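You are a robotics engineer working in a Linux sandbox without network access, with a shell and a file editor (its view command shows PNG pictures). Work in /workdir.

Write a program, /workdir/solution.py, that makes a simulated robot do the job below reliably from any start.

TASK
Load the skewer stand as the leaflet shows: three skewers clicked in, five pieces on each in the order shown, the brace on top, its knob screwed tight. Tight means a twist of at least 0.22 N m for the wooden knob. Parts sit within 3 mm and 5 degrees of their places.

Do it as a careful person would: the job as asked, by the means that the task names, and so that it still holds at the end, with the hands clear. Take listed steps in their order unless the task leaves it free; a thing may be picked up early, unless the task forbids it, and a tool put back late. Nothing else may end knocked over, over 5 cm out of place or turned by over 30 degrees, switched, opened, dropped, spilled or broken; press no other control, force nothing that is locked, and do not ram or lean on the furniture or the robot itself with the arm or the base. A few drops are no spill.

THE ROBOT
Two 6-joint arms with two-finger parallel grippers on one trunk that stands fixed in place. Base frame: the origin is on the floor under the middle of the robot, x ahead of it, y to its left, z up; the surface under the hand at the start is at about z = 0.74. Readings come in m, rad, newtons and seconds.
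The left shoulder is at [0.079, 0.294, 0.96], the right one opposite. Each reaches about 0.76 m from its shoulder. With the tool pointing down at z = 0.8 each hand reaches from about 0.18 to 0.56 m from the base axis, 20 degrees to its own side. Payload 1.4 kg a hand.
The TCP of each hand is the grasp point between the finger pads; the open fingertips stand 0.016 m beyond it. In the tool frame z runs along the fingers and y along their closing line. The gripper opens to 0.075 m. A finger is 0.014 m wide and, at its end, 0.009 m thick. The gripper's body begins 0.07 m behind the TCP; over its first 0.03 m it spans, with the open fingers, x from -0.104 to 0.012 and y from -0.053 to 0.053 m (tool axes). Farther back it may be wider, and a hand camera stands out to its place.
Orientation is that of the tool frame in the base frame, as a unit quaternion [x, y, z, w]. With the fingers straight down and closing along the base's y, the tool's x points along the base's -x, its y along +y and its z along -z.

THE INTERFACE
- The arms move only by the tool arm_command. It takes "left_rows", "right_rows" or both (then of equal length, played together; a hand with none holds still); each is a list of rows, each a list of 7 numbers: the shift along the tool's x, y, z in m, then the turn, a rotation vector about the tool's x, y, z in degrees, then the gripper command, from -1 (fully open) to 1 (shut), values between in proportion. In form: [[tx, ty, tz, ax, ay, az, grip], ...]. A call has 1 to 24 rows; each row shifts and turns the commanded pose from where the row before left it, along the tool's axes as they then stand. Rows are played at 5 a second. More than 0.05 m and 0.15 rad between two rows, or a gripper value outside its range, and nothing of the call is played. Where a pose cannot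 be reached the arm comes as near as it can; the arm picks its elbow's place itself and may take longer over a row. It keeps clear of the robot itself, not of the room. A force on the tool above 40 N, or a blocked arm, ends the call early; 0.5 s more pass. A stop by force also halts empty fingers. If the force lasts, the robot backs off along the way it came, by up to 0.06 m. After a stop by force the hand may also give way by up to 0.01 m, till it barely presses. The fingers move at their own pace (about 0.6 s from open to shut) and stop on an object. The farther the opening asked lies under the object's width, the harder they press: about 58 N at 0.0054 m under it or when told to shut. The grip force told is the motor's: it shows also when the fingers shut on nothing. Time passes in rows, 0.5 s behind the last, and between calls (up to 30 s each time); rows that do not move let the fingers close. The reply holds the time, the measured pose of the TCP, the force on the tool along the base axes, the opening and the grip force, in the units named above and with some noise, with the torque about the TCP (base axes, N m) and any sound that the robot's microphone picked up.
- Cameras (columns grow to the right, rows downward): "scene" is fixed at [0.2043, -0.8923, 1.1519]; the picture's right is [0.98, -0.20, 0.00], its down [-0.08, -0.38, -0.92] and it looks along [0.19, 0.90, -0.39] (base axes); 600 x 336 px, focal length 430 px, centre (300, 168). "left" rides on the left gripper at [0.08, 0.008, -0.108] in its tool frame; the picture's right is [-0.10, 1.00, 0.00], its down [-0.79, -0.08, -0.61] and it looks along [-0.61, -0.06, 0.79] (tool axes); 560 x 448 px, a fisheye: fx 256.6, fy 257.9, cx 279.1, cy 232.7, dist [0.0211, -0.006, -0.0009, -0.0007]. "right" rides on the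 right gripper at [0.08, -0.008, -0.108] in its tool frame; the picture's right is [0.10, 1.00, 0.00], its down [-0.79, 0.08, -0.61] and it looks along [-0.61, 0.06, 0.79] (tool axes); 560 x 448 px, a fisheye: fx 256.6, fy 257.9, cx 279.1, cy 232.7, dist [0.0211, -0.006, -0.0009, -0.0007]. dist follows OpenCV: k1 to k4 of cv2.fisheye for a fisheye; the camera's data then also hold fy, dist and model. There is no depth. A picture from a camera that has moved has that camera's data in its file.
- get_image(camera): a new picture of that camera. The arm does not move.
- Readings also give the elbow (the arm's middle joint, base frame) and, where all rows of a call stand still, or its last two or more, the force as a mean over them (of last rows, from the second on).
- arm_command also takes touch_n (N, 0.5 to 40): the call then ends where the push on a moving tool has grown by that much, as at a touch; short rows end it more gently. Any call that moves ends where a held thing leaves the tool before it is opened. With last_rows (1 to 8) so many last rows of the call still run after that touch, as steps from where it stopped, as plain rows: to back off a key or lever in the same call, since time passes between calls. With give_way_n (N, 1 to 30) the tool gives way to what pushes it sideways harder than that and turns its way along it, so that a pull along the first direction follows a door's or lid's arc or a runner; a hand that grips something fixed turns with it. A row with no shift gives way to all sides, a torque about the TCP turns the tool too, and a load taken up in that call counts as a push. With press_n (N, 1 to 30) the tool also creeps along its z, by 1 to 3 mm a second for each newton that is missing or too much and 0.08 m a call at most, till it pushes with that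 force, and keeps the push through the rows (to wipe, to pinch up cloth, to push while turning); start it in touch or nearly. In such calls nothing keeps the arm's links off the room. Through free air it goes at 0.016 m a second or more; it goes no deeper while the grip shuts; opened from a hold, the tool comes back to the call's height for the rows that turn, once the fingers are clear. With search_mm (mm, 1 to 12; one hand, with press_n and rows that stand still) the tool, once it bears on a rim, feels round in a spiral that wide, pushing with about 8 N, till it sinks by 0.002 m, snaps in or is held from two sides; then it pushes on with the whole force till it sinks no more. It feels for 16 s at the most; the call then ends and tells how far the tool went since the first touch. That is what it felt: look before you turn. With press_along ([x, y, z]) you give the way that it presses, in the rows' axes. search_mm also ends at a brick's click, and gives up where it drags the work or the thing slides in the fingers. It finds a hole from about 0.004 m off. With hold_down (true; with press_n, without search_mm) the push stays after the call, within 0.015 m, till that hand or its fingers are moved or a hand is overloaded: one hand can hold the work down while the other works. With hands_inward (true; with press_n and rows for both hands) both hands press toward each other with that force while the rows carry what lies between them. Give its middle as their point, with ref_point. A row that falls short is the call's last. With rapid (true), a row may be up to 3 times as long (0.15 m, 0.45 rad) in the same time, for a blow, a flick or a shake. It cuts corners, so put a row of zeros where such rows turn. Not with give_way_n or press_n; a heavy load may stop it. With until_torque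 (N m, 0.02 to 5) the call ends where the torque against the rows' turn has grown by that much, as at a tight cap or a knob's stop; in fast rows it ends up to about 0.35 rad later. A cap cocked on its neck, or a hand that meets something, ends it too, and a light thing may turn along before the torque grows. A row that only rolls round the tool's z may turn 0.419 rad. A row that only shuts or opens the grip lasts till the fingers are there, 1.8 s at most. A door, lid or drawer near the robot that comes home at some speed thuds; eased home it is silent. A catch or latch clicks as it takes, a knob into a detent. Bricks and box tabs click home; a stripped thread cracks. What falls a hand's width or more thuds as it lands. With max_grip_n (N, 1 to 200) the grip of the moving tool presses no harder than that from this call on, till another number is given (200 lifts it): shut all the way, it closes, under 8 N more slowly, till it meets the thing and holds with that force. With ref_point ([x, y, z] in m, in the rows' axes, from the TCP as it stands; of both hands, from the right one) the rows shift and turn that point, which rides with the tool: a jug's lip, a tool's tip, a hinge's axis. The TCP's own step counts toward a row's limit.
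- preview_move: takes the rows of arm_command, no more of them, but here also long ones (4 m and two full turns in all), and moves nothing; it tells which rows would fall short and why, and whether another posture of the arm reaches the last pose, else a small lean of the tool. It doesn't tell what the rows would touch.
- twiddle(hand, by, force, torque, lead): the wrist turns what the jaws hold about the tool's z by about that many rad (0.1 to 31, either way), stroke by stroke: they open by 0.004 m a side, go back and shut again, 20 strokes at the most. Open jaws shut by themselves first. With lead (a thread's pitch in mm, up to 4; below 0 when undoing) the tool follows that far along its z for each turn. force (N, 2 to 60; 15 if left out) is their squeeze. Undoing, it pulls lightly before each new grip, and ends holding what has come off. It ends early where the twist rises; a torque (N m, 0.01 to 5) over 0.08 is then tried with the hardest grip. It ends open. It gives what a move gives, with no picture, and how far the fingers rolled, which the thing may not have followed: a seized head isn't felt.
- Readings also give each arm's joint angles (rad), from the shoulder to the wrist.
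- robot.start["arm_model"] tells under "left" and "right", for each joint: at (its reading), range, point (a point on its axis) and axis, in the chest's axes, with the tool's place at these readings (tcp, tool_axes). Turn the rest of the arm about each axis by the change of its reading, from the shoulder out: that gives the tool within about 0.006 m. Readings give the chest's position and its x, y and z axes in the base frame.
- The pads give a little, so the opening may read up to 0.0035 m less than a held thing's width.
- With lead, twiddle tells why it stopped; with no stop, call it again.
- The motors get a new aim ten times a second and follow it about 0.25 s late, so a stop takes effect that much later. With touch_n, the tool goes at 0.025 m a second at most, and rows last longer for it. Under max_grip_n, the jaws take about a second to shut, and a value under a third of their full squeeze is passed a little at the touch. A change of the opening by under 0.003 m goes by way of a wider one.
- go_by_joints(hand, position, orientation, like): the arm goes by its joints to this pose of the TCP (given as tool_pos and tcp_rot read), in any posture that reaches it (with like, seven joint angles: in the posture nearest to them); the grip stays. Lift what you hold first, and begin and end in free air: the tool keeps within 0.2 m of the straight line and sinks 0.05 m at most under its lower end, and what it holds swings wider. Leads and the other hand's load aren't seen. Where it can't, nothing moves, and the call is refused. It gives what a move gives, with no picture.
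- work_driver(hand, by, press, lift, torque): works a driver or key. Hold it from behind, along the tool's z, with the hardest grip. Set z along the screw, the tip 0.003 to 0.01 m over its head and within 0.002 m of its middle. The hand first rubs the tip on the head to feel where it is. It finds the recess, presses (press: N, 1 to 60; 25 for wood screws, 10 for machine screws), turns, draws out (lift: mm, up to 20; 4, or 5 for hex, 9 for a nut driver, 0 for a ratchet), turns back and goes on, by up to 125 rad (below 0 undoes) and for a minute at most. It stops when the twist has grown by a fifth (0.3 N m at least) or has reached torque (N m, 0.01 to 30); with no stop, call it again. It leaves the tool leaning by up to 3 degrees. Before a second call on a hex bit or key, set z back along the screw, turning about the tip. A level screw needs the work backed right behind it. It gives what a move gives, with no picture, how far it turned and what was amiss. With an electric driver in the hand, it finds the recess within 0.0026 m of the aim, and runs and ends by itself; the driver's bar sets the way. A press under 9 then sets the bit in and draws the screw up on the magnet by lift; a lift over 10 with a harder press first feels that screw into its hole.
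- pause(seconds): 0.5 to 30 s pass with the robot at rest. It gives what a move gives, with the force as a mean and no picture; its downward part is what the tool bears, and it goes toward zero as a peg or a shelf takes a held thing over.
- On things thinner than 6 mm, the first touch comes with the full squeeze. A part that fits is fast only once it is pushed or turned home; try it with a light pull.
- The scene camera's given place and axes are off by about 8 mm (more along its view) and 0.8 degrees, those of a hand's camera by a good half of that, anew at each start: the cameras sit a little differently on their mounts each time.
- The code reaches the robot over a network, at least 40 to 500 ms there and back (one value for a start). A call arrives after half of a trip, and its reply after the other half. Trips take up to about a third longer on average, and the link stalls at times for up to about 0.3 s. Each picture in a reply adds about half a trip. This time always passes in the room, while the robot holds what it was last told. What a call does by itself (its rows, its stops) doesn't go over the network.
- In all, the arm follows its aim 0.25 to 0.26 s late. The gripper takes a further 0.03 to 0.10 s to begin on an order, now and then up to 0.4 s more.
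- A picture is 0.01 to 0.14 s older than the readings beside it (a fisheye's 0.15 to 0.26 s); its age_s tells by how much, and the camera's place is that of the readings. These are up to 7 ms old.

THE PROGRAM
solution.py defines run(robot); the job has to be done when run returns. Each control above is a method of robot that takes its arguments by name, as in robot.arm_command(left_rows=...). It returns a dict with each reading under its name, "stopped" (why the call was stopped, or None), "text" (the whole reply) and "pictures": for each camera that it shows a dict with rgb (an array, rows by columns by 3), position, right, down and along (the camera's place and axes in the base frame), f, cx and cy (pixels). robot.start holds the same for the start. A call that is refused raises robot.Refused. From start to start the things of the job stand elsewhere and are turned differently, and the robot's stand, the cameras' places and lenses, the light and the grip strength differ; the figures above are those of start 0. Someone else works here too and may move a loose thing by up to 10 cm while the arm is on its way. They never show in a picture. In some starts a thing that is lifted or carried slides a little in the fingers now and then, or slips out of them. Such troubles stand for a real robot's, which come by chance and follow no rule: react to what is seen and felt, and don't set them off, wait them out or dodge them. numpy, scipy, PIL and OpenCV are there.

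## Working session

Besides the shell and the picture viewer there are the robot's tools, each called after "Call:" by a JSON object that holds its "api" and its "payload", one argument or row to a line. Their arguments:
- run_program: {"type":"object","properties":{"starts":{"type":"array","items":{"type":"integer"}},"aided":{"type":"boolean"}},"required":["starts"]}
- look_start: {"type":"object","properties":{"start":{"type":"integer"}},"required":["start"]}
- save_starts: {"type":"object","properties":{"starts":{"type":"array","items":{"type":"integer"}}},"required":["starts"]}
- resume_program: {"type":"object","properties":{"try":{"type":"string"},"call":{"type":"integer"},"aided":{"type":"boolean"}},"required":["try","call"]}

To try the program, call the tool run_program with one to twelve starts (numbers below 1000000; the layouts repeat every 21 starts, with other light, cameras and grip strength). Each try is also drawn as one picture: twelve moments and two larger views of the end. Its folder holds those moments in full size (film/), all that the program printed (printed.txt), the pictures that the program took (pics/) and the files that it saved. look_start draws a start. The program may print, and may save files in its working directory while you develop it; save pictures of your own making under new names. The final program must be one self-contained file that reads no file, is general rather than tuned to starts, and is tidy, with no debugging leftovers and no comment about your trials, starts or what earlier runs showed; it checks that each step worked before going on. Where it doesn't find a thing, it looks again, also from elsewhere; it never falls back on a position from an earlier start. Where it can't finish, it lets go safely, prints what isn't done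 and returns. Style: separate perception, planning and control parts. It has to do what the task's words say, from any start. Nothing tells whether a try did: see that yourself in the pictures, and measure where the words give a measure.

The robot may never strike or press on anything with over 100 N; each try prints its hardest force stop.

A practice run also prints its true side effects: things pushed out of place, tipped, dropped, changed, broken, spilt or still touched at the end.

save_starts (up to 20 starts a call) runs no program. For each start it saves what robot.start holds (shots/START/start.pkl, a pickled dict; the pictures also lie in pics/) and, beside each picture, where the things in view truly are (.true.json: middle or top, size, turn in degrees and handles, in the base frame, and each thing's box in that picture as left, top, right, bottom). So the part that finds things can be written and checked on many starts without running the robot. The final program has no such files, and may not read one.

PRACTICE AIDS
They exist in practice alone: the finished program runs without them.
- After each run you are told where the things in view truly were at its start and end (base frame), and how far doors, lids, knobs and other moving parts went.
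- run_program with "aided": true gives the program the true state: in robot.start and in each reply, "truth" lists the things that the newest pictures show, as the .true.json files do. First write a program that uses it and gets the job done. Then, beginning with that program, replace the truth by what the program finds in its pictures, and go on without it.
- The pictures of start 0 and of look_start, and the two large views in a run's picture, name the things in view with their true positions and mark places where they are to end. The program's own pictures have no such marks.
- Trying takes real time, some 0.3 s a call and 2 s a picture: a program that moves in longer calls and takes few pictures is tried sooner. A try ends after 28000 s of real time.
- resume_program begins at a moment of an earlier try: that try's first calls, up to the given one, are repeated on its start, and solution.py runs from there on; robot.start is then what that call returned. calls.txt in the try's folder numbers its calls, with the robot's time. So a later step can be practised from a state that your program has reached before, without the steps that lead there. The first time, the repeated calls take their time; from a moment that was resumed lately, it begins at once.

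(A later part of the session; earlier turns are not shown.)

```bash
cd /workdir/dev; cat m4_things.py | sed -n 361,700p
```

```text
    errors, cameras, poses = unpack(descend(misses, start, reach, len(points))[0])
    for kin, error in zip(arms, errors):
        kin.error = error
    for i, view in enumerate(views):
        view.pose = cameras[i]
    for j, mark in enumerate(landmarks):
        mark.pose = poses[j]


def calibrate(views):
    """Finds the arms' joint errors from the survey.

    Returns the poses of the stand and the boards, and whether the stand kept its place all through the views.
    """
    parts, guesses, matches = RIM_PARTS + SOCKET_PARTS, [], []
    for i, view in enumerate(views):
        guess = guess_stand(view)
        fit = guess and fit_from_afar(view, parts, guess, (0.02, 4 * DEG), (12, 8, 4, 2))
        if fit and fit.agreement > 0.55:
            guesses.append(guess)
            matches.append((i, 0, trace(view, fit.pose, parts, 2)))
    arms = list(dict.fromkeys(views[i].kin for i, *_ in matches))
    if len(arms) < 2:
        return None, {}, False
    stand = Landmark(parts, on_table(np.median([guess.p for guess in guesses], 0), bearing(guesses[0].R[:, 0])))
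    for reach in (60, 4):
        adjust(views, [stand], arms, reach, matches)
    pose, boards = register(views, stand, arms)
    print('    steady', [round(fit_pose([views[i]], parts, pose, (MM, MM, 1e-5, 1e-5), (2,)).agreement, 2) for i, *_ in matches])  #DEV
    return pose, boards, all(fit_pose([views[i]], parts, pose, (MM, MM, 1e-5, 1e-5), (2,)).agreement > 0.3 for i, *_ in matches)


def register(views, stand, arms=()):
    """Makes the views agree on the stand (a landmark), the boards and the pieces; returns the first two's poses."""
    boards = {name: find_board(views, name) for name in BOARD_SIZES}
    boards = {name: Landmark(board_parts(name), pose) for name, pose in boards.items() if pose}
    landmarks = [stand, *boards.values()]
    adjust(views, landmarks, arms, 6)
    for kind, at, shown in gather(views, PIECES, stand.pose)[:15]:
        fit = max((fit_pose(shown, kind.parts, Pose(at, about(2, yaw * DEG)), (0.006, 0.005, 1e-4, 25 * DEG), (5, 3))
                   for yaw in ((0, 30, 60) if kind.symmetry else (0,))), key=lambda fit: fit.support)
        if len(shown) > 2 and fit.agreement > 0.6:
            landmarks.append(Landmark(kind.parts, fit.pose, (0.02, 3 * MM, 1e-4, 5 * DEG)))
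    for reach in (3, 2):
        adjust(views, landmarks, arms, reach)
    return stand.pose, {name: board.pose for name, board in boards.items()}


def colour_share(views, material, thing):
    """How much of a thing's middle shows the material in most views; not a number where it is out of sight."""
    points = thing.pose.points(0.6 * thing.kind.parts[0].body)
    shares = [view.at(material, points[view.sees(points)]).mean() for view in views if view.sees(points).mean() > 0.7]
    return np.median(shares) if shares else np.nan


def refit(view, kind, pose, spread, frame=None):
    """A thing from close by; spread is how far it may have shifted (mm) and turned (degrees) in frame."""
    spread = np.array(spread) * np.repeat([MM, DEG], 3)
    return track(view, kind.close_up(view, pose), pose, frame or Pose(pose.p), spread, kind in PIECES)


def fit_in_hand(view, load):
    """How a thing sits in the jaws: mostly as it was taken, but it may have slid down or pivoted."""
    tool, pose = view.tool, view.tool @ load.taken
    across = unit(np.cross(tool.R[:, 1], pose.axis))
    grip = Pose(tool.point(ANCHOR), np.transpose([across, np.cross(pose.axis, across), pose.axis]))

    def best(starts, spread):
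        fits = [refit(view, load.kind, grip @ Pose(-drop * MM * UP, about(1, pivot * DEG) @ about(2, twist * DEG))
                      @ grip.inverse() @ pose, spread, grip) for pivot, drop, twist in starts]
        return max(fits, key=lambda fit: fit.agreement)

    if load.kind is SKEWER:
        fit = best([(0, 0, 0)], (1.2, 1, 1.5, 2, 3, 1) if load.bumped else (1.2, 1, 5, 2, 0.7, 1))
    else:
        fit = best([(0, 0, twist) for twist in ((0, -11, 11, -22, 22) if load.kind is BRACE else (0,))], (1.8, 1.5, 3, 3, 4, 6))
    if fit.agreement < 0.62:
        slid = best([(0, 8, 0), (0, 16, 0), (-12, 0, 0), (12, 0, 0), (-26, 0, 0), (26, 0, 0)], (3, 1.5, 5, 3, 8, 10))
        fit = slid if slid.agreement > fit.agreement + 0.1 else fit
    return fit


class Scene:
    """What is known of the table: the fixed things, the loose ones, what the stand carries and the grasps tried so far."""

    def __init__(self, views, stand, boards):
        self.stand, self.boards = stand, boards
        self.table = find_rectangle(views, "table", 0.0, TABLE_SIZE, 0.006, np.arange(-10, 11) * DEG)[1]
        self.leaflet = find_leaflet(views, stand)
        self.loose, self.fitted, self.tried = [], [], []
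        self.take_stock(views)

    def with_stand_at(self, pose):
        """The scene once the stand, with whatever lies in its tray, has been carried to pose."""
        scene, carry = copy.copy(self), pose @ self.stand.inverse()
        scene.stand = pose
        scene.loose = [Thing(thing.kind, carry @ thing.pose) if self.in_tray(thing.pose.p) else thing for thing in self.loose]
        return scene

    def in_tray(self, at):
        return norm((at - self.stand.p)[:2]) < 0.1

    def of_kind(self, kind):
        return [thing for thing in self.loose if thing.kind is kind]

    def lacking(self, kind):
        """How many things of a kind are yet to go on the stand."""
        return WANTED[kind] - sum(thing.kind is kind for thing in self.fitted)

    @property
    def next_kind(self):
        return next((kind for kind in WANTED if self.lacking(kind)), None)

    def seats(self, kind):
        """Where on the stand, in its frame, the things of a kind that are lacking belong."""
        if kind in (BRACE, KNOB):
            return [(SHOULDER_TOP if kind is BRACE else BRACE_TOP) * UP - kind.foot]
        return [at + self.stack_top(socket) * UP - kind.foot * (kind in PIECES) for socket, at in enumerate(SOCKETS)
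                if all(thing.kind is not kind for thing in self.on_socket(socket))]

    def on_socket(self, socket):
        """The skewer and the pieces on a socket, from the bottom up."""
        return [thing for thing in self.fitted if norm(thing.pose.p[:2] - SOCKETS[socket, :2]) < 0.01]

    def stack_top(self, socket):
        return COLLAR_TOP + sum(thing.kind.height for thing in self.on_socket(socket)[1:])

    def brace_on_peg(self):
        return any(norm(thing.pose.p - (self.boards["wood"] @ PEG).p) < 0.015 for thing in self.of_kind(BRACE))

    def over_edge(self, at, names=tuple(BOARD_SIZES)):
        """How far a point lies outside the nearest board, seen from above."""
        return min(outside_of(self.boards[name], BOARD_SIZES[name], at) for name in names)

    def off_table(self, at):
        return outside_of(self.table, TABLE_SIZE, at)

    def by_edge(self, at):
        """Whether a thing near at has a board's edge, the tray's rim or a socket to lean on."""
        from_rim = norm((at - self.stand.p)[:2]) - 0.104
        return min(abs(self.over_edge(at)), abs(from_rim), norm((at - self.stand.points(SOCKETS))[:, :2]).min() - 0.01) < 0.022

    def levels(self, at):
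        """The heights of the surfaces on which a thing near at may rest, the lowest first."""
        if self.in_tray(at):
            return [TABLE + TRAY]
        return [TABLE] * int(self.over_edge(at) > -0.012) + [TABLE + BOARD] * int(self.over_edge(at) < 0.008)

    def settled(self, pose):
        """The pose with a slight tilt taken out: what doesn't lean clearly, or has no edge to lean on, lies flat."""
        upright, limit = np.sign(pose.axis[2]) * UP, (9 if self.by_edge(pose.p) else 16) * DEG
        flat = Pose(pose.p, turn_onto(pose.axis, upright) @ pose.R)
        return flat if angle_between(pose.axis, upright) < limit else pose

    def grounded(self, view, kind, pose):
        """The pose, slid along the line of sight (which one view tells least well) toward resting on what is below."""
        bottom, sight = pose.points(kind.body)[:, 2].min(), unit(pose.p - view.pose.p)
        gap = min((bottom - level for level in self.levels(pose.p)), key=abs)
        return pose.shifted(-gap * sight[2] / (0.25 + sight[2] ** 2) * sight) if kind.skin and abs(gap) < 0.009 else pose

    def stand_parts(self):
        """The outline of the stand as it now is."""
        parts = RIM_PARTS + POST_PARTS
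        for socket, at in enumerate(SOCKETS):
            count, collar = len(self.on_socket(socket)), at + COLLAR_TOP * UP
            shaft = Part(None, SHAFT + collar, self.stack_top(socket) + 6 * MM)
            bare = Part("steel", SKEWER.parts[0].body + collar)
            parts = parts + ([SOCKET_PARTS[socket]], [shaft, bare], [shaft])[min(count, 2)]
        if not self.lacking(BRACE):
            parts = [part for part in parts if part is not POST_PARTS[2]] + [Part(None, lathe((3.65, 170), (3.65, 181.9)))]
            parts += [Part(part.material, part.body + SHOULDER_TOP * UP) for part in BRACE.parts]
        return parts

    def stand_in(self, view):
        """The stand's pose as one view has it, or None if it isn't where it was."""
        fit = fit_pose([self.past_the_stacks(view)], self.stand_parts(), self.stand,
                       (4 * MM, 3 * MM, 0.25 * DEG, 0.25 * DEG), (8, 4, 2, 2))
        print('    stand', fit.x[:3] / MM, fit.x[3:] / DEG, 'agree %.2f' % fit.agreement)  #DEV
        return fit.pose if fit.agreement > 0.35 else None

    def past_the_stacks(self, view):
        """The view without the pieces on the skewers."""
        return view.without([(self.stand @ thing.pose).points(1.1 * thing.kind.body)
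                             for thing in self.fitted if thing.kind in PIECES])

    def past_the_stand(self, view):
        """The view without the stand's post, its sockets and what it carries."""
        bodies = [part.body for part in POST_PARTS + SOCKET_PARTS]
        bodies += [thing.pose.points(1.15 * part.body) for thing in self.fitted for part in thing.kind.parts]
        return view.without([self.stand.points(body) for body in bodies])

    def past_the_others(self, view, at):
        """The view without the stand, the pieces that lie nearer than at, and a board or the holder that at lies behind."""
        sight = at - view.pose.p
        bodies = [other.pose.points(1.15 * other.kind.body) for other in self.loose
                  if other.kind.skin and norm(other.pose.p - view.pose.p) < norm(sight) - 0.01]
        ahead = at - unit(sight) * (0.015 + 0.01 / max(abs(unit(sight)[2]), 0.2))
        for name, pose in self.boards.items():
            if self.over_edge(at, [name]) > 0.012 and self.over_edge(ahead, [name]) < 0:
                near = pose.inverse().point(at)
                bodies.append(pose.points(np.clip(board_parts(name)[0].body, near - 0.06, near + 0.06)))
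        holder = self.boards["wood"] @ HOLDER
        beyond, eye = holder.inverse().points([at, view.pose.p])[:, 0]
        if beyond * eye < 0 and outside_of(holder, HOLDER_SIZE, at) > 0:
            bodies.append(holder.points(slab(*HOLDER_SIZE, 1, (0, -10), (0, 11))))
        return self.past_the_stand(view).without(bodies)

    def renew(self, views):
        """Finds everything anew, from views that cover the table."""
        self.follow_stand(views)
        masked = [self.past_the_stacks(view) for view in views]
        self.stand, boards = register(masked, Landmark(self.stand_parts(), self.stand, (0.01, 1e-5, 1e-5, DEG)))
        self.boards.update(boards)
        for view, registered in zip(views, masked):
            view.pose = registered.pose
        self.take_stock(views)

    def follow_stand(self, views):
        """Finds the stand again, wherever it has been moved to."""
        def pattern(x, y):
            return np.sign(0.105 - np.hypot(x, y)) * (np.hypot(x, y) < 0.125)

        middle = best_match(*plan_view(views, "dark", 0.012, 0.004), pattern, 0.13, [0.0])[1].p
        guesses = [on_table(middle, bearing(self.stand.R[:, 0]) + yaw * DEG) for yaw in range(-48, 61, 12)]
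        fits = [fit_pose(views, self.stand_parts(), guess, (0.008, 1e-5, 1e-5, 5 * DEG), (8, 4, 2))
                for guess in [self.stand, *guesses]]
        best = max(fits, key=lambda fit: fit.support * (1 + 0.1 * (fit is fits[0])))
        print('    follow stand', (best.pose.p - self.stand.p) / MM, [round(fit.agreement, 2) for fit in fits])  #DEV
        if best.agreement > 0.3:
            self.stand = best.pose

    def take_stock(self, views):
        """Finds all the loose things anew, and any piece that has fallen onto its skewer."""
        kind = self.next_kind
        if kind in PIECES:
            self.fitted += [Thing(kind, Pose(at)) for at in self.seats(kind)
                            if colour_share(views, kind.name, Thing(kind, self.stand @ Pose(at))) > 0.5]
        views, known = [self.past_the_stand(view) for view in views], self.loose
        self.loose = find_brace(views, self.table) if self.lacking(BRACE) else []
        if self.lacking(SKEWER):
            self.loose += find_skewers(views, self.boards["wood"])
        for kinds in (PIECES, [KNOB]):
            self.look_for(views, kinds)
        for thing in known:
            if len(self.of_kind(thing.kind)) < self.lacking(thing.kind) and self._vacant(thing.kind, thing.pose.p):
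                self.loose.append(thing)

    def look_for(self, views, kinds):
        """Adds the pieces or the knob that the views show where none is known."""
        finds = []
        for kind, at, shown in gather(views, [kind for kind in kinds if self.lacking(kind)], self.stand):
            paper = self.leaflet.inverse().point(at)
            if (paper[0] < 0.005 or abs(paper[1]) > 0.22) and self.off_table(at) < 0.005 and self._vacant(kind, at):
                shown = [self.past_the_others(view, at) for view in shown[:5]]
                score, pose = resting_poses(shown, kind, at, self.levels(at), self.by_edge(at))[0]
                finds.append((score + 0.1 * len(shown[:4]), score, Thing(kind, self.settled(pose))))
        for attested, score, thing in sorted(finds, key=lambda find: -find[0]):
            surplus = len(self.of_kind(thing.kind)) >= self.lacking(thing.kind)
            if (score > 0.9 if surplus else attested > 0.8) and self._vacant(thing.kind, thing.pose.p):
                self.loose.append(thing)
                print('    new', thing.kind.name, thing.pose.p / MM, 'tilt %.0f score %.2f %.0f' % (angle_between(thing.pose.axis, UP) / DEG, score, (attested - score) * 10))  #DEV

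    def _vacant(self, kind, at):
        return all(norm((thing.pose.p - at)[:2]) > (0.032 if kind is KNOB else 0.022)
                   for thing in self.loose if thing.kind.skin or thing.kind is kind)

    def update(self, view):
        """Drops the things that a view shows to be gone, and adds those that it shows anew."""
        for thing in [thing for thing in self.loose if thing.kind.skin and norm(thing.pose.p - view.pose.p) < 0.33]:
            if colour_share([self.past_the_others(view, thing.pose.p)], thing.kind.parts[0].material, thing) < 0.1:
                print('    gone', thing.kind.name, thing.pose.p / MM)  #DEV
                self.loose.remove(thing)
        self.look_for([self.past_the_stand(view)], PIECES + [KNOB])

    def examine(self, view, thing):
        """Refits a loose thing from close by, unless it is hidden, and drops it if it isn't there or is something else."""
        kind, view = thing.kind, self.past_the_others(view, thing.pose.p)
        if kind.skin and view.sees(thing.pose.points(kind.parts[0].body)).mean() < 0.4:
            return
        spread = (5, 5, 2, 1, 1, 1) if kind is SKEWER else (5, 5, 2, 4, 4, 5)
        starts = [thing.pose]
        if kind.skin:
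            spots = [at for _, at in spot(view, [kind]) if norm(at - thing.pose.p) < 0.03]
            at = min(spots, key=lambda at: norm(at - thing.pose.p), default=thing.pose.p)
            starts += [kind.like(pose, thing.pose)
                       for _, pose in resting_poses([view], kind, at, self.levels(at), self.by_edge(at))]
        fits = [refit(view, kind, start, spread) for start in starts]
        print('    ways', ['%.0f: %.2f' % (angle_between(fit.pose.axis, UP) / DEG, fit.agreement) for fit in fits])  #DEV

        def merit(fit):
            unpropped = 0.5 < abs(fit.pose.axis[2]) < 0.96 and not self.by_edge(fit.pose.p)
            return fit.agreement + 0.07 * (fit is fits[0]) + 0.15 * (hole_evidence([view], kind, fit.pose) - unpropped)

        fit = max(fits, key=merit)
        was = thing.pose  #DEV
        thing.pose = fit.pose if kind is BRACE else self.grounded(view, kind, self.settled(fit.pose))
        print('    examine', (thing.pose.p - was.p) / MM, 'tilt %.0f agree %.2f' % (angle_between(fit.pose.axis, UP) / DEG, fit.agreement))  #DEV
        outline = silhouette(view, fit.pose, 0.85 * kind.body)[1]
        looks = [piece for piece in PIECES if kind in PIECES and self.lacking(piece) and piece.matches(view, outline)]
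        if fit.agreement < 0.3 or looks and kind not in looks:
            print('    looks', [k.name for k in looks], view.skin(outline))  #DEV
            self.loose.remove(thing)
            self.loose += [Thing(other, thing.pose) for other in looks if other is not kind]

    def shows(self, view, thing):
        """Whether a view bears out that a thing is in its place on the stand."""
        pose = (self.stand_in(view) or self.stand) @ thing.pose
        if thing.kind.skin:
            share = colour_share([view], thing.kind.name, Thing(thing.kind, pose))
            print('    shows', share)  #DEV
            return not share < 0.2
        fit = refit(view, thing.kind, pose, (1, 1, 2, 2, 2, 2))
        print('    shows', fit.x[:3] / MM, fit.x[3:] / DEG, 'agree %.2f' % fit.agreement)  #DEV
        return fit.agreement > 0.25
```

```bash
cd /workdir/dev; cat m5_plan.py
```

```text
# ======================================================================================
# Planning
# ======================================================================================

HOVER = 50 * MM
LIFT = 30 * MM
OVERHEAD = 22 * MM
LEAD_IN = 5 * MM
LEAST = 1.5 * MM

# The angles between the fingers and a thing's axis in the holds; the crosswise ones only serve to move a lying piece.
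TILTS = np.array([-40, -30, -20, -10, 0, 10, 18, 25, 32, 38, 44, 50, 57, 64]) * DEG
CROSSWISE = np.array([-77, -64, -52, 77, 90]) * DEG

# The tilts (degrees) at which things may be let go on the table so that they come to rest at the first of them.
UPRIGHT = {**{kind: (0, 12, 24) for kind in PIECES}, BRACE: (0,), KNOB: (0, 8, 15)}
LYING = {**{kind: (90,) for kind in PIECES}, KNOB: (70, 85, 100), SKEWER: (87, 65, 45)}


def hand_spheres(gap):
    """Spheres (x, y, z, radius) in the tool frame that enclose the fingers, the gripper and its camera."""
    rows = [(11.5, 4.5, -2.5, 2.5, 2), (4, 4.5, -10, 2.5, 3), (-5, 5, -18, 2, 3), (-16, 7, -28, 0, 3),
            (-30, 9, -46, -2, 4), (-46, 12, -66, -5, 4), (-60, 13, -88, -5, 5)]
    fingers = [(x, side * (gap / 2 / MM + r), z, r)
               for z, r, *span in rows for x in np.linspace(*span) for side in (-1, 1)]
    body = [(x, y, -82, 12) for x in np.linspace(-92, 0, 6) for y in np.linspace(-41, 41, 6)]
    back = [(x, y, -105, 20) for x in (-80, -44, -8) for y in (-30, 0, 30)] + [(-44, 0, -140, 40)]
    camera = [(87, 0, -117, 26), (55, 0, -118, 18), (25, 0, -115, 18)]
    return np.array(fingers + body + back + camera) * MM


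def carried_spheres(kind, held):
    return np.c_[held.points(kind.pucks[:, :3]), np.hypot(*kind.pucks[:, 3:].T)]


def upright_pucks(kind, pose):
    """Upright cylinders (x, y, z, radius, half height) that enclose a thing at pose."""
    radius, half = kind.pucks[:, 3:].T
    rise, lean = abs(pose.axis[2]), norm(pose.axis[:2])
    return np.c_[pose.points(kind.pucks[:, :3]), np.hypot(radius, half * lean), half * rise + radius * lean]


class Obstacles:
    """What the arm has to keep clear of: the table and the boards, what stands on them, and the room beyond the table's ends."""

    def __init__(self, scene, without=()):
        stand = np.array([(0, 0, 91, 5, 91), (0, 0, 152, 10, 3)] + [(*at[:2] / MM, 13, 10.5, 13) for at in SOCKETS]) * MM
        pucks = [np.c_[scene.stand.points(stand[:, :3]), stand[:, 3:]]]
        pucks += [upright_pucks(thing.kind, thing.pose) for thing in scene.loose if thing not in without]
        pucks += [upright_pucks(thing.kind, scene.stand @ thing.pose) for thing in scene.fitted]
        self.pucks, self.tray, self.tried = np.vstack(pucks), scene.stand.p, scene.tried
        self.boards = [(pose, np.r_[np.array(BOARD_SIZES[name]) * MM / 2 + 4 * MM, BOARD]) for name, pose in scene.boards.items()]
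        slope = about(1, -55 * DEG)
        self.boxes = [(Pose([0, 0, 0.4]), (0.165, 0.42, 0.4)), (Pose([0, 0, 1.0]), (0.11, 0.2, 0.4)),
                      (scene.leaflet @ Pose(slope @ [0.15, 0, -0.05], slope), (0.15, 0.215, 0.05)),
                      (scene.boards["wood"] @ HOLDER, np.r_[HOLDER_SIZE, 22] * MM / 2)]
        self.boxes += [(scene.table @ Pose([0, end * (TABLE_SIZE[1] * MM / 2 + 0.33), 0]), (1, 0.3, 1)) for end in (-1, 1)]
        if not scene.brace_on_peg():
            self.boxes.append((scene.boards["wood"] @ PEG, (0.012, 0.012, 0.02)))

    @staticmethod
    def _from_boxes(boxes, points):
        outside = np.array([abs((points - pose.p) @ pose.R) - half for pose, half in boxes])
        return (norm(np.maximum(outside, 0)) + np.minimum(outside.max(-1), 0)).min(0)

    def gaps(self, centres, radii):
        """For each set of spheres, its least distance from the floor and from everything else."""
        x, y, z = np.moveaxis(centres, -1, 0).astype(np.float32)
        radius, height = np.hypot(x - self.tray[0], y - self.tray[1]), z - TABLE
        floor = np.minimum(height - TRAY * (radius < 0.104), self._from_boxes(self.boards, centres))
        rim = np.hypot(radius - 0.104, np.maximum(height - 0.0145, 0)) - 0.004
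        rest = np.minimum(rim, self._from_boxes(self.boxes, centres))
        low, high = centres.reshape(-1, 3).min(0) - 0.09, centres.reshape(-1, 3).max(0) + 0.09
        extent = self.pucks[:, [3, 3, 4]]
        near = np.all((self.pucks[:, :3] + extent > low) & (self.pucks[:, :3] - extent < high), 1)
        for px, py, pz, radius, half in self.pucks[near].astype(np.float32):
            out, over = np.sqrt((x - px) ** 2 + (y - py) ** 2) - radius, abs(z - pz) - half
            rest = np.minimum(rest, np.where((out > 0) & (over > 0), np.sqrt(out ** 2 + over ** 2), np.maximum(out, over)))
        return (floor - radii).min(-1), (rest - radii).min(-1)

    def arm_gaps(self, kin, q, spheres):
        centres = np.concatenate([kin.true_pose(q).points(spheres[:, :3]), kin.forearm(q)], -2)
        return self.gaps(centres, np.r_[spheres[:, 3], [0.042] * 4])


def via_postures(kin, ends):
    """Postures that a route may pass through: the ends, lifted and drawn in, and a scatter between them."""
    tools = kin.true_pose(ends)
    inward = unit((kin.base - tools.p) * [1, 1, 0])
    shifts = np.array([rise * UP + back * inward for rise in (0.02, 0.05, 0.1, 0.16, 0.23) for back in (0, 0.05, 0.12)])
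    lifted, room = kin.readings_for(tools[None].shifted(shifts))
    chance = np.random.default_rng(0)
    blend = np.clip(chance.uniform(-0.3, 1.3, (250, 1)), 0, 1)
    scatter = chance.normal([0, -0.2, -0.1, 0, 0, 0], [0.2, 0.25, 0.3, 0.3, 0.1, 0.1], (250, 6))
    scatter += ends[0] + blend * (ends[1] - ends[0])
    usable = (kin.inverse(kin.forward(scatter))[1] > 0.1) & (kin.forward(scatter).axis[:, 2] < -0.2)
    return np.vstack([ends, lifted[room > 0.05], scatter[usable]])


def route(kin, start, goal, obstacles, spheres, margin):
    """Postures by which the arm gets from start to goal, or None.

    Away from the ends it keeps the margin, and twice that over the floor, where something unseen may lie.
    """
    ends = np.array([start, goal])
    tight, places = np.array(obstacles.arm_gaps(kin, ends, spheres)) - 2 * MM, kin.true_pose(ends).p
    margins, from_body = np.array([[2 * margin], [margin]]), min(*kin.body_gap(ends), 8 * MM) - 2 * MM

    def free(q):
        away = norm(kin.true_pose(q).p[:, None] - places)
        least = np.minimum((tight[:, None] + 9 * margin * away).min(-1), margins)
        return np.all(obstacles.arm_gaps(kin, q, spheres) > least, 0) & (kin.body_gap(q) > from_body)

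    nodes = via_postures(kin, ends)
    nodes = nodes[free(nodes) | (np.arange(len(nodes)) < 2)]
    points = kin.true_pose(nodes).p
    lengths = 0.05 + norm(points[:, None] - points) + 0.1 * abs(nodes[:, None] - nodes).max(-1)
    checked = set()
    for _ in range(250):
        before = dijkstra(lengths, indices=1, return_predecessors=True)[1]
        way = [0]
        while way[-1] > 1 or len(way) == 1:
            way.append(before[way[-1]])
        if way[-1] < 0:
            break
        for a, b in zip(way, way[1:]):
            if (a, b) not in checked and not free(np.linspace(nodes[a], nodes[b], int(lengths[a, b] / 0.015))).all():
                lengths[a, b] = lengths[b, a] = np.inf
                break
            checked.add((a, b))
        else:
            return nodes[way[1:]]
    return None


def strain(kin, obstacles, stops, spheres, least=LEAST):
    """What it costs to pass through tool poses (the last array dimension); infinite where it can't be done."""
    q, room = kin.readings_for(stops)
    room = room.min(-1)
    cost = np.full(room.shape, np.inf)
    within = (room > 0.04 + 10 * least) & (stops.axis[..., 0, 2] < -0.2)
    if within.any():
        floor, rest = (gap.min(-1) for gap in obstacles.arm_gaps(kin, q[within], spheres))
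        cost[within] = np.where(np.minimum(floor, rest) > least, 0, np.inf) + (
            ramp(room[within], 0.4, 0.05) ** 2 + 1.5 * kin.stretch(q[within]).max(-1) ** 2
            + 0.3 * ramp(floor, 0.008, 0) + 3 * ramp(rest, 0.012, 0) ** 2
            + 0.05 * np.sum((q[within][:, 0, 4:] - Kinematics.SQUARE[4:]) ** 2, -1))
    return cost


def holds(kind, lying=False):
    """Tool poses in a thing's own frame that grip it, and a cost for each."""
    sectors = np.arange(0, 120, 15) * DEG if kind is BRACE else [0.0]
    tilts = np.r_[TILTS, CROSSWISE] if lying and kind in PIECES else TILTS
    tilt, tip, azimuth = (a.ravel() for a in np.meshgrid(tilts, kind.tips, sectors))
    R = leaning(azimuth, tilt)
    height = tip + 6 * MM * np.cos(tilt) + 7 * MM * abs(np.sin(tilt))
    hold = Pose(height[:, None] * UP - R @ ANCHOR, R)
    cost = (tilt / (50 * DEG)) ** 2 + 2 * ramp(abs(tilt), 50 * DEG, 64 * DEG) + 20 * (tip - kind.tips.min())
    if kind is KNOB:
        from_below = Pose(-3 * MM * UP, about(0, np.pi)) @ hold
        return Pose(np.vstack([hold.p, from_below.p]), np.vstack([hold.R, from_below.R])), np.tile(cost, 2)
    return hold, np.where(np.isin(tilt, CROSSWISE), 0.5 + np.cos(tilt), cost)


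def squared(kind, held, gap):
    """A thing's pose in the tool frame once the jaws have centred it and, as far as their gap tells, laid it square."""
    gripped = held.inverse().point(ANCHOR) * UP
    R = turn_onto(held.axis, held.axis * [1, 0, 1]) @ held.R
    if kind in PIECES and kind.symmetry:
        turns = np.arange(-45, 46, 3) * DEG
        spans = np.ptp((R @ about(2, turns))[:, 1] @ kind.body.T, axis=1)
        R = R @ about(2, turns[(abs(spans - MM - gap) + 0.003 * abs(turns)).argmin()])
    return Pose(held.point(gripped) * [1, 0, 1] - R @ gripped, R)


def backed_off(tool, distance):
    return tool.shifted(-distance * tool.axis)


def grasping(kin, obstacles, kind, grasps, least=LEAST):
    """What it costs to come in along the fingers, to grip and to lift; more for a grasp that has failed again and again."""
    stops = backed_off(grasps[..., None], np.array([0, 0.4, 1, 0])[:, None] * HOVER)
    tries = sum((norm(grasps.p - tried.p) < 0.02) & (np.sum(grasps.R * tried.R, (-1, -2)) > 2.85) for tried in obstacles.tried)
    return 1.5 * np.maximum(tries - 1, 0) + strain(kin, obstacles, stops.shifted(np.outer([0, 0, 0, LIFT], UP)),
                                                   hand_spheres(kind.opening), least)


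def picking(kin, obstacles, thing, hold):
    """For each hold, the best tool pose that takes the thing so, and its cost."""
    grasps = (thing.pose @ thing.kind.sides)[None] @ hold[:, None]
    costs = grasping(kin, obstacles, thing.kind, grasps) + thing.kind.skews
    return grasps[np.arange(len(costs)), costs.argmin(1)], costs.min(1)


# Where a thing is to go. ways holds its poses, by alternative and by stop on the way down, and costs what
# it costs to let go there. On the stand, seat is its last pose in the stand's frame and mouth the height
# at which its foot meets its mate; on the table both are None.
Goal = collections.namedtuple("Goal", "ways costs seat mouth")


def placing(kin, obstacles, kind, hold, goal, least=LEAST):
    """For each hold, the thing's first and last pose on its best way to the goal, and the cost."""
    stops = goal.ways[None] @ hold[:, None, None]
    costs = strain(kin, obstacles, stops[..., None], hand_spheres(kind.opening), least)
    costs = np.maximum.accumulate(costs, -1) + goal.costs
    way, stop = np.unravel_index(costs.reshape(len(costs), -1).argmin(1), costs.shape[1:])
    return goal.ways[way, 0], goal.ways[way, stop], costs.min((1, 2))


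def stand_goal(scene, kind, at, mouth, rises, turns=0.0):
    """The goal with its seat at a point of the stand; the thing may be let go at the given rises above it."""
    entry = mouth - at[2] - kind.foot[2]
    stops = Pose(np.outer([entry + OVERHEAD, entry - LEAD_IN, *rises], UP), about(2, np.asarray(turns)))
    ways = (scene.stand @ Pose(at) @ spins(kind.symmetry * (kind is BRACE)))[:, None] @ stops[None]
    return Goal(ways, np.r_[np.inf, np.inf, 15 * np.array(rises)], Pose(at), mouth)


def open_goals(scene, kind):
    """The places on the stand at which a thing of the kind is still wanted."""
    goals, tip = [], COLLAR_TOP + SKEWER_LENGTH
    for at in scene.seats(kind):
        if kind in PIECES:
            threaded = tip - at[2] - kind.height / 2 - 8 * MM
            goals.append(stand_goal(scene, kind, at, tip, np.linspace(threaded, max(threaded - 0.06, 4 * MM), 5)))
        elif kind is KNOB:
            goal = stand_goal(scene, kind, at, STUD_TOP, [7.5 * MM] * 3, np.array([0, 0, -30, -60, -90]) * DEG)
            goals.append(goal._replace(costs=np.r_[[np.inf] * 4, 0]))
        else:
            goals.append(stand_goal(scene, kind, at, STUD_TOP if kind is BRACE else SOCKET_TOP, [0]))
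    return goals


def lowest(kind, R):
    """The height of a thing's lowest point over its origin, in the attitudes R."""
    return (R[..., 2, :] @ np.vstack([kind.body, kind.foot]).T).min(-1)


def table_goals(scene, kind, without=(), lying=False):
    """Free places where a thing can be set down, the roomiest first."""
    tilts = np.array((LYING if lying else UPRIGHT)[kind]) * DEG
    attitudes = (spins(0).R[:, None] @ about(1, np.union1d(tilts, -tilts))).reshape(-1, 3, 3)
    costs = 3 * abs(angle_between(attitudes[..., 2], UP) - tilts[0])[:, None] + [np.inf, 0]
    middle = (kind.body[:, 2].max() + kind.body[:, 2].min()) / 2 * UP
    origins = -(attitudes @ middle) * [1, 1, 0] - np.outer(lowest(kind, attitudes), UP)
    obstacles, reach, spots = Obstacles(scene, without), norm(kind.body - middle).max(), []
    for x, y in itertools.product(np.arange(0.22 + reach, 0.58, 0.035), np.arange(-0.53 + reach, 0.4, 0.035)):
        at = np.array([x, y, TABLE])
        at[2], distance = scene.levels(at)[-1], norm((at - scene.stand.p)[:2])
        room = obstacles.gaps(np.array([[at + 0.015 * UP]]), reach)[1][0]
        level = abs(scene.over_edge(at)) > min(reach, 0.03) + 0.005 and scene.off_table(at) < -reach - 0.045
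        if level and room > 0.012 and distance > 0.11:
            spots.append((min(room, 0.06) - 0.2 * distance, at))
    places = []
    for _, at in sorted(spots, key=lambda spot: -spot[0]):
        places += [at] * all(norm(at - other) > 0.06 for other in places)
    return [Goal(Pose(at + origins, attitudes)[:, None].shifted(np.outer([LIFT, 0], UP)), costs, None, None)
            for at in places[:20]]


def rested(kind, pose):
    """How a thing comes to rest that is let go on the table at pose."""
    tilt = LYING[kind][0] * DEG if kind in LYING and angle_between(pose.axis, UP) > 35 * DEG else 0.0
    R = turn_onto(pose.axis, np.cos(tilt) * UP + np.sin(tilt) * unit(pose.axis * [1, 1, 0])) @ pose.R
    return Pose(pose.p + (lowest(kind, pose.R) - lowest(kind, R)) * UP, R)


# One hand takes thing with the tool at grasp, that is by hold, and lets go of it at the pose end of goal.
Transfer = collections.namedtuple("Transfer", "cost side thing grasp hold goal end")


def transfers(kins, scene, things, goals, without=()):
    """For each pair of a thing and the index of a goal, the cheapest transfer, where there is any."""
    kind, found = things[0].kind, {}
    hold, awkward = holds(kind, lying=goals[0].seat is None and abs(things[0].pose.axis[2]) < 0.5)
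    for side, kin in kins.items():
        picks = [picking(kin, Obstacles(scene, [thing, *without]), thing, hold) for thing in things]
        usable = np.flatnonzero(np.any([np.isfinite(cost) for _, cost in picks], 0))
        for index, goal in enumerate(goals if len(usable) else ()):
            gone = things if len(things) == 1 else []
            _, ends, place = placing(kin, Obstacles(scene, [*gone, *without]), kind, hold[usable], goal)
            for thing, (grasps, pick) in zip(things, picks):
                total = (awkward + pick)[usable] + place
                best = total.argmin()
                if total[best] < found.get((thing, index), [np.inf])[0]:
                    found[thing, index] = Transfer(total[best], side, thing, grasps[usable[best]], hold[usable[best]],
                                                   goal, ends[best])
    return found


def cheapest(options):
    return min(filter(None, options), key=lambda option: option.cost, default=None)


def direct_transfer(kins, scene, things, goals):
    """The first step of the cheapest way to bring things to goals, each with one hand and one grip, or None."""
    found = transfers(kins, scene, things, goals)
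    slots = [*range(len(goals)), *[None] * (len(things) - len(goals))]
    plans = [[found[pair] for pair in zip(things, order) if pair in found] for order in set(itertools.permutations(slots))]
    return cheapest(min(plans, key=lambda plan: sum(step.cost - 20 for step in plan)))


def detour(kins, scene, thing, goals):
    """The cheapest transfer to a place on the table from which the thing can go on to one of the goals, or None.

    A knob on its head is turned over in two goes, so it only has to get as far as lying on its side.
    """
    kind, best = thing.kind, None
    upturned, lying = kind is KNOB and thing.pose.axis[2] < -0.5, kind in LYING and abs(thing.pose.axis[2]) < 0.5
    places = [] if upturned or kind is SKEWER else table_goals(scene, kind, [thing])
    places += table_goals(scene, kind, [thing], lying=True) if upturned or lying else []
    firsts = transfers(kins, scene, [thing], places).values() if places else []
    goals = table_goals(scene, kind, [thing])[:5] if upturned else goals
    for first in sorted(firsts, key=lambda first: first.cost):
        if best and best.cost < first.cost + 1:
            break
        onward = cheapest(transfers(kins, scene, [Thing(kind, rested(kind, first.end))], goals, [thing]).values())
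        if onward and (best is None or first.cost + onward.cost < best.cost):
            best = first._replace(cost=first.cost + onward.cost)
    return best


def clearing(kins, scene, thing):
    """A transfer that takes away the nearest piece or the knob that hinders the taking of a thing, or None."""
    near = sorted((other for other in scene.loose if other is not thing and other.kind.skin),
                  key=lambda other: norm(other.pose.p - thing.pose.p))[:4]

    def ways(gone):
        return sum(np.isfinite(picking(kin, Obstacles(scene, [thing, *gone]), thing, holds(thing.kind)[0])[1]).sum()
                   for kin in kins.values())

    for other in sorted(near, key=lambda other: -ways([other])):
        if ways(near) > ways([]):
            away = cheapest(transfers(kins, scene, [other], table_goals(scene, other.kind)[:8]).values())
            if away:
                return away
    return None


def next_transfer(kins, scene, kind):
    """What to move next so that a thing of the kind gets to the stand, or None."""
    things, goals = scene.of_kind(kind), open_goals(scene, kind)
    best = direct_transfer(kins, scene, things, goals) if things else None
    if best:
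        failures = sum(norm(tried.p - best.grasp.p) < 0.025 for tried in scene.tried)
        best = best._replace(cost=best.cost + max(failures - 1, 0) + 10 * (kind is KNOB and best.thing.pose.axis[2] < 0.9))
    if best is None or best.cost > 4.5:
        detours = [detour(kins, scene, thing, goals) for thing in ([best.thing] if best else things)]
        best = cheapest([best and best._replace(cost=best.cost - 1), *detours])
    return best or cheapest(clearing(kins, scene, thing) for thing in things)


def straying(kins, at):
    """How far a place for the stand lies outside the zone in which both hands work well on it."""
    return max(0.275 - at[0], at[0] - 0.5, *(norm((at - kin.base)[:2]) - 0.585 for kin in kins.values()))


def tray_passes(scene, end):
    """Whether the stand's tray has a free way to the pose end, and bare table there."""
    rim = scene.stand.toward(end, np.linspace(0, 1, 9)).points(0.1 * heading(np.arange(48) * np.pi / 24) + 0.012 * UP)
    floor, rest = Obstacles(scene.with_stand_at(end.shifted([-9, 0, 0]))).gaps(rim, 0.008)
    return scene.off_table(end.p) < -0.12 and floor[-1] > 3 * MM and rest.min() > min(rest[0] - MM, 6 * MM)


def stand_transfer(kins, scene, end):
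    """The cheapest transfer that carries the stand by its stud to the pose end, or None."""
    hold, awkward = holds(STUD)
    usable = np.split(np.arange(len(awkward)), 2)[not scene.lacking(BRACE)]
    hold, options = STUD.twins[None] @ hold[usable][:, None], []
    stops = scene.stand.toward(end, [0, 0.5, 1])
    for side, kin in kins.items():
        cost = awkward[usable, None] + sum(grasping(kin, Obstacles(scene.with_stand_at(stops[i])), STUD, stops[i] @ hold)
                                           for i in range(3))
        best = np.unravel_index(cost.argmin(), cost.shape)
        if np.isfinite(cost[best]):
            options.append(Transfer(cost[best], side, Thing(STUD, scene.stand), scene.stand @ hold[best], hold[best], None, end))
    return cheapest(options)


def homing(kins, free, scene):
    """A transfer by one of the free arms that brings the stand back within good reach, if it has been moved from there."""
    def cost(shift):
        return 4 * max(straying(kins, scene.stand.p + shift) + 0.03, 0) + norm(shift)

    if straying(kins, scene.stand.p) < 0 or not scene.lacking(KNOB):
        return None
    shifts = sorted(np.mgrid[-8:9, -8:9, 0:1].reshape(3, -1).T * 0.015, key=cost)
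    ends = (scene.stand.shifted(shift) for shift in shifts if cost(shift) < cost(np.zeros(3)) - 0.05)
    ends = itertools.islice((end for end in ends if tray_passes(scene, end)), 8)
    return next(filter(None, (stand_transfer(free, scene, end) for end in ends)), None)


def best_stroke(kins, scene, knob):
    """The hand, its first pose and the angle of the longest clockwise stroke round the knob, or None."""
    azimuths, best = np.arange(270, -271, -10) * DEG, (0.0, None)
    obstacles, spheres = Obstacles(scene), hand_spheres(KNOB.opening)
    for (side, kin), tilt in itertools.product(kins.items(), np.arange(0, 31, 5) * DEG):
        R = leaning(azimuths, tilt)
        tools = Pose(knob - 7 * MM * UP - R @ ANCHOR, R)
        usable = np.isfinite(strain(kin, obstacles, tools[:, None].shifted(np.outer([0, -0.008, 0.02], UP)), spheres))
        edges = np.flatnonzero(np.diff(np.r_[0, usable, 0])).reshape(-1, 2)
        for first, after in edges:
            spare = max(0, after - first - 20) // 2
            angle = azimuths[first + spare] - azimuths[after - 1 - spare]
            if angle - 2 * tilt > best[0]:
                best = (angle - 2 * tilt, (side, tools[first + spare], angle))
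    return best[1]
```

```bash
cd /workdir/dev; cat m6_arm.py
```

```text
# ======================================================================================
# Control
# ======================================================================================

class Arm:
    """Drives one arm along joint paths, making up for the friction in its joints.

    The joints' commanded angles can't be read: aim is an estimate of them, and doubt its variance.
    """

    DEAD_BAND = np.array([5, 11, 11, 7, 7, 6]) * 1e-3
    WIDEST = 0.075

    def __init__(self, robot, side, readings):
        self.robot, self.side, self.readings = robot, side, readings
        self.kin = Kinematics(readings["arm_model"][side], np.array(readings["chest position"], float))
        self.aim, self.doubt = self.q, np.full(6, 0.005 ** 2)
        self.opening = self.WIDEST
        self.heard = ""

    def read(self, name):
        return np.array(self.readings[f"{self.side}_{name}"], float)

    @property
    def q(self):
        return self.read("joint angles")[self.kin.joints]

    @property
    def gap(self):
        return float(self.read("finger_gap"))

    def send(self, steps, **options):
        """Plays steps (shift and turn in the tool's axes) with the present opening; returns why it was stopped, or None."""
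        grip, rows = float(np.clip(1 - 2 * self.opening / self.WIDEST, -1, 1)), []
        for shift, spin in np.reshape(steps, (-1, 2, 3)):
            count = 1 + int(max(norm(shift) / 0.049, norm(spin) / 0.148))
            rows += [[*map(float, np.r_[turn(-spin * i / count) @ shift, spin / DEG] / count), grip] for i in range(count)]
        for first in range(0, len(rows), 24):
            reply = self.robot.arm_command(**{self.side + "_rows": rows[first:first + 24]}, **options)
            self.readings.update(reply)
            self.heard += " ".join(line for line in reply["text"].splitlines() if line.startswith("heard"))
            for line in reply["text"].splitlines():  #DEV
                if not line.startswith(('left_', 'right_', 'chest', 'left j', 'right j', 'clock', 'stops so far', 'taken')): print('    >', self.robot.n, line[:110])  #DEV
            if reply["stopped"] or "out of reach" in reply["text"]:
                return reply["stopped"] or "out of reach"
        return None

    def jaws(self, opening, **options):
        self.opening = opening
        self.send(np.zeros(6), **options)

    def paced(self, path, stride):
        """The path cut into rows of at most stride, with a gentle start and end."""
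        dense = np.vstack([np.linspace(a, b, 20, endpoint=False) for a, b in zip(path, path[1:])] + [path[-1]])
        tool = self.kin.forward(dense)
        swing = norm(turn_vector(np.swapaxes(tool.R[:-1], 1, 2) @ tool.R[1:]))
        bend = abs(np.diff(dense[:, 2])) / np.interp(self.kin.stretch(dense[1:]), [0, 0.25, 1], [0.16, 0.07, 0.025])
        cost = np.r_[0, np.cumsum(np.max([norm(np.diff(tool.p, axis=0)) / stride, swing / 0.12, bend], 0) + 1e-9)]
        count = int(np.ceil(cost[-1] + 1.2)) if cost[-1] > 0.3 else 1
        pace = np.ones(count)
        pace[0], pace[-1] = 0.5, 0.3
        at = np.cumsum(pace) / pace.sum() * cost[-1]
        return np.stack([np.interp(at, cost, joint) for joint in dense.T], 1)

    def follow(self, goals, touching=False, **options):
        """Takes the joint readings through goals, one a row; returns why it was stopped, or None.

        A joint moves only once its aim leads it by the dead band, so the aims run ahead of the goals.
        A stretched arm strays, so it is checked after fewer rows. A stop leaves the aim at the tool.
        """
        rows = 6 if self.kin.stretch(goals).max() > 0.25 else 22
        for part in np.array_split(goals, -(-len(goals) // rows)):
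            at, aims, run = self.q, [self.aim], np.zeros(6)
            lead, short = self.aim - at, abs(part[-1] - at) < 0.02
            for goal in part:
                step = (goal - at) * (abs(goal - at) > 1e-3)
                at, run = at + step, step + run * (np.sign(step) * run >= 0)
                lead = np.sign(run) * np.maximum(0.9 * self.DEAD_BAND, np.sign(run) * lead * short)
                aims.append(at + lead)
            aimed = self.kin.forward(np.array(aims + aims[-1:]))
            steps = aimed[:-1].inverse() @ aimed[1:]
            stopped = self.send(np.hstack([steps.p, turn_vector(steps.R)]), **options)
            if stopped:
                self.aim, self.doubt = self.q, np.full(6, 0.01 ** 2)
                return stopped
            self.aim = aims[-1]
            if not touching:
                self.correct_aim(lead, abs(run) > 0.03)
        return None

    def correct_aim(self, lead, moved):
        """In free air, a joint that has moved trails its aim by the dead band, and none by much more."""
        surprise = (self.q + lead - self.aim) * moved
        self.doubt = np.maximum(self.doubt + 0.001 ** 2, surprise ** 2 - 0.007 ** 2)
        gain = self.doubt / (self.doubt + 0.004 ** 2) * moved
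        limit = 1.3 * self.DEAD_BAND + 0.006
        self.aim, self.doubt = np.clip(self.aim + gain * surprise, self.q - limit, self.q + limit), self.doubt * (1 - gain)


class Hand(Arm):
    """An arm with its camera and its load (a thing with its pose in the tool frame), moved in terms of true poses."""

    def __init__(self, robot, side, readings):
        super().__init__(robot, side, readings)
        tool = Pose(self.read("tool_pos"), Rotation.from_quat(self.read("tcp_rot")).as_matrix())
        self.mount = tool.inverse() @ camera_pose(readings["pictures"][side])
        self.load = None

    @property
    def tool(self):
        return self.kin.true_pose(self.q)

    @property
    def foot(self):
        """Where the lowest point on the load's axis is."""
        return self.foot_at(self.q)

    def foot_at(self, q):
        return (self.kin.true_pose(q) @ self.load.pose).point(self.load.kind.foot)

    def grips(self, kind):
        return max(kind.width - 5 * MM, 0.4 * kind.width) < self.gap < kind.opening - 8 * MM

    def look(self):
        picture = self.robot.get_image(camera=self.side)["pictures"][self.side]
        return View(picture, self.kin, self.q, self.mount, self.gap)

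    def past_the_load(self, view):
        """The view without what the jaws hold."""
        parts = self.load.kind.parts if self.load else []
        return view.without([(view.tool @ self.load.pose).points(1.05 * part.body) for part in parts])

    def spheres(self):
        if self.load is None:
            return hand_spheres(max(self.gap, self.opening))
        return np.vstack([hand_spheres(self.gap), carried_spheres(self.load.kind, self.load.pose)])

    def through(self, postures, stride=0.04):
        legs = zip([self.q, *postures], postures)
        return self.follow(np.vstack([self.paced(np.array(leg), stride) for leg in legs]))

    def line(self, goal, stride=0.015, **options):
        """Moves the tool straight toward goal, as far as it reaches; returns why it was stopped, or None."""
        fractions = np.linspace(0, 1, 2 + int(norm(goal.p - self.tool.p) / 0.01))[1:]
        path, room = self.kin.readings_for(self.tool.toward(goal, fractions))
        path = path[np.minimum.accumulate(room) > 0.01]
        return self.follow(self.paced(np.vstack([self.q, path]), stride), **options) if len(path) else "out of reach"

    def spin(self, tool, centre, angle, sink=0.0, stride=0.02, **options):
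        """Takes the tool from the pose tool round the vertical through centre, sinking by sink on the way."""
        share = np.linspace(0, 1, 3 + int(abs(angle) / 0.15))
        poses = Pose(centre - np.outer(share * sink, UP), about(2, share * angle)) @ tool.shifted(-centre)
        path, room = self.kin.readings_for(poses)
        path = path[np.minimum.accumulate(room) > 0.01]
        return self.follow(self.paced(path, stride), **options) if len(path) > 1 else "out of reach"

    def nudge(self, point, axes, shift, twist=0.0):
        """Shifts a point of the tool by a little along two axes and twists it, with the wrist alone, which is the most exact."""
        probes = self.kin.true_pose(self.q + np.vstack([np.zeros(6), np.eye(6)[3:] * 1e-4]))
        moved = np.c_[probes.point(point) @ axes[:, :2], turn_vector(probes.R @ probes.R[0].T) @ axes[:, 2]]
        weights = np.array([1, 1, 0.064 if twist else 0.002])
        step = np.linalg.lstsq((moved[1:] - moved[0]).T * 1e4 * weights[:, None], np.r_[shift, twist] * weights, rcond=None)[0]
        self.follow(np.array([self.q + np.r_[0, 0, 0, step / max(1, abs(step).max() / 0.1)]]))

    def short_of(self, grasp):
        """How far the jaws have yet to go to grasp, in its axes."""
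        return (grasp.point(ANCHOR) - self.tool.point(ANCHOR)) @ grasp.R

    def centre(self, grasp):
        """Sets the jaws on the line along which they come in to grasp."""
        for tolerance in (1.5 * MM, 2 * MM, 2.5 * MM):
            if norm(self.short_of(grasp)[:2]) > tolerance:
                self.nudge(ANCHOR, grasp.R, self.short_of(grasp)[:2])

    def close_in(self, grasp):
        """Takes the jaws to grasp, without turning them, or till they touch something."""
        self.line(self.tool.shifted(grasp.R @ self.short_of(grasp)), touch_n=12)

    def dipped(self, height):
        """The posture with the load's foot at height. Where the shoulder alone takes it nearly straight there,
        the other joints are left as they are, since every joint that moves adds to the error."""
        drop, way = self.foot[2] - height, self.foot_at(self.q + np.eye(6)[1] * 0.02) - self.foot
        if norm(way[:2]) < 0.35 * abs(way[2]):
            return self.q - np.eye(6)[1] * 0.02 * drop / way[2]
        return self.kin.readings_for(self.tool.shifted(-drop * UP))[0]

    def dip(self, height, **options):
        return self.follow(np.linspace(self.q, self.dipped(height), 4)[1:], **options)

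    def aim_at(self, mouth, tolerance, yaw=None):
        """Sets the load, a little above mouth, so that a dip takes its foot there, turned to yaw if that matters."""
        for _ in range(6):
            if not 2.5 * MM < self.foot[2] - mouth[2] < 16 * MM:
                self.dip(mouth[2] + 7 * MM)
            miss = (mouth - self.foot_at(self.dipped(mouth[2])))[:2]
            twist = 0.0 if yaw is None else wrap(yaw - bearing((self.tool @ self.load.pose).R[:, 0]), self.load.kind.symmetry)
            print('      aim', miss / MM, 'twist %.1f height %.1f' % (twist / DEG, (self.foot[2] - mouth[2]) / MM))  #DEV
            if norm(miss) < tolerance and abs(twist) < 0.7 * DEG:
                break
            self.nudge(self.load.pose.point(self.load.kind.foot), np.eye(3), miss, twist)

    def lower(self, mouth, depth, force):
        """Lowers the load's foot to depth below mouth, or till it meets the force; returns how deep it got."""
        self.line(self.tool.shifted(mouth - depth * UP - self.foot), touching=True, touch_n=force)
        print('    lowered %.1f of %.1f' % ((mouth[2] - self.foot[2]) / MM, depth / MM), 'off', (self.foot - mouth)[:2] / MM, 'F', self.read('contact_force'), 'gap %.1f' % (self.gap / MM))  #DEV
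        return mouth[2] - self.foot[2]

    def wind_up(self, centre, torque):
        """Twists what the jaws hold clockwise by small steps; returns the torque that it bears, up to about torque."""
        resting = self.read("moment")[2]
        for _ in range(12):
            self.spin(self.tool, centre, -0.017, touching=True)
            print('      twist %.2f' % (self.read("moment")[2] - resting), self.read("moment"), 'az %.1f' % (bearing(self.tool.R[:, 1]) / DEG))  #DEV
            if min(self.read("moment")[2], self.read("moment")[2] - resting) > torque:
                break
        return min(self.read("moment")[2], self.read("moment")[2] - resting)
```

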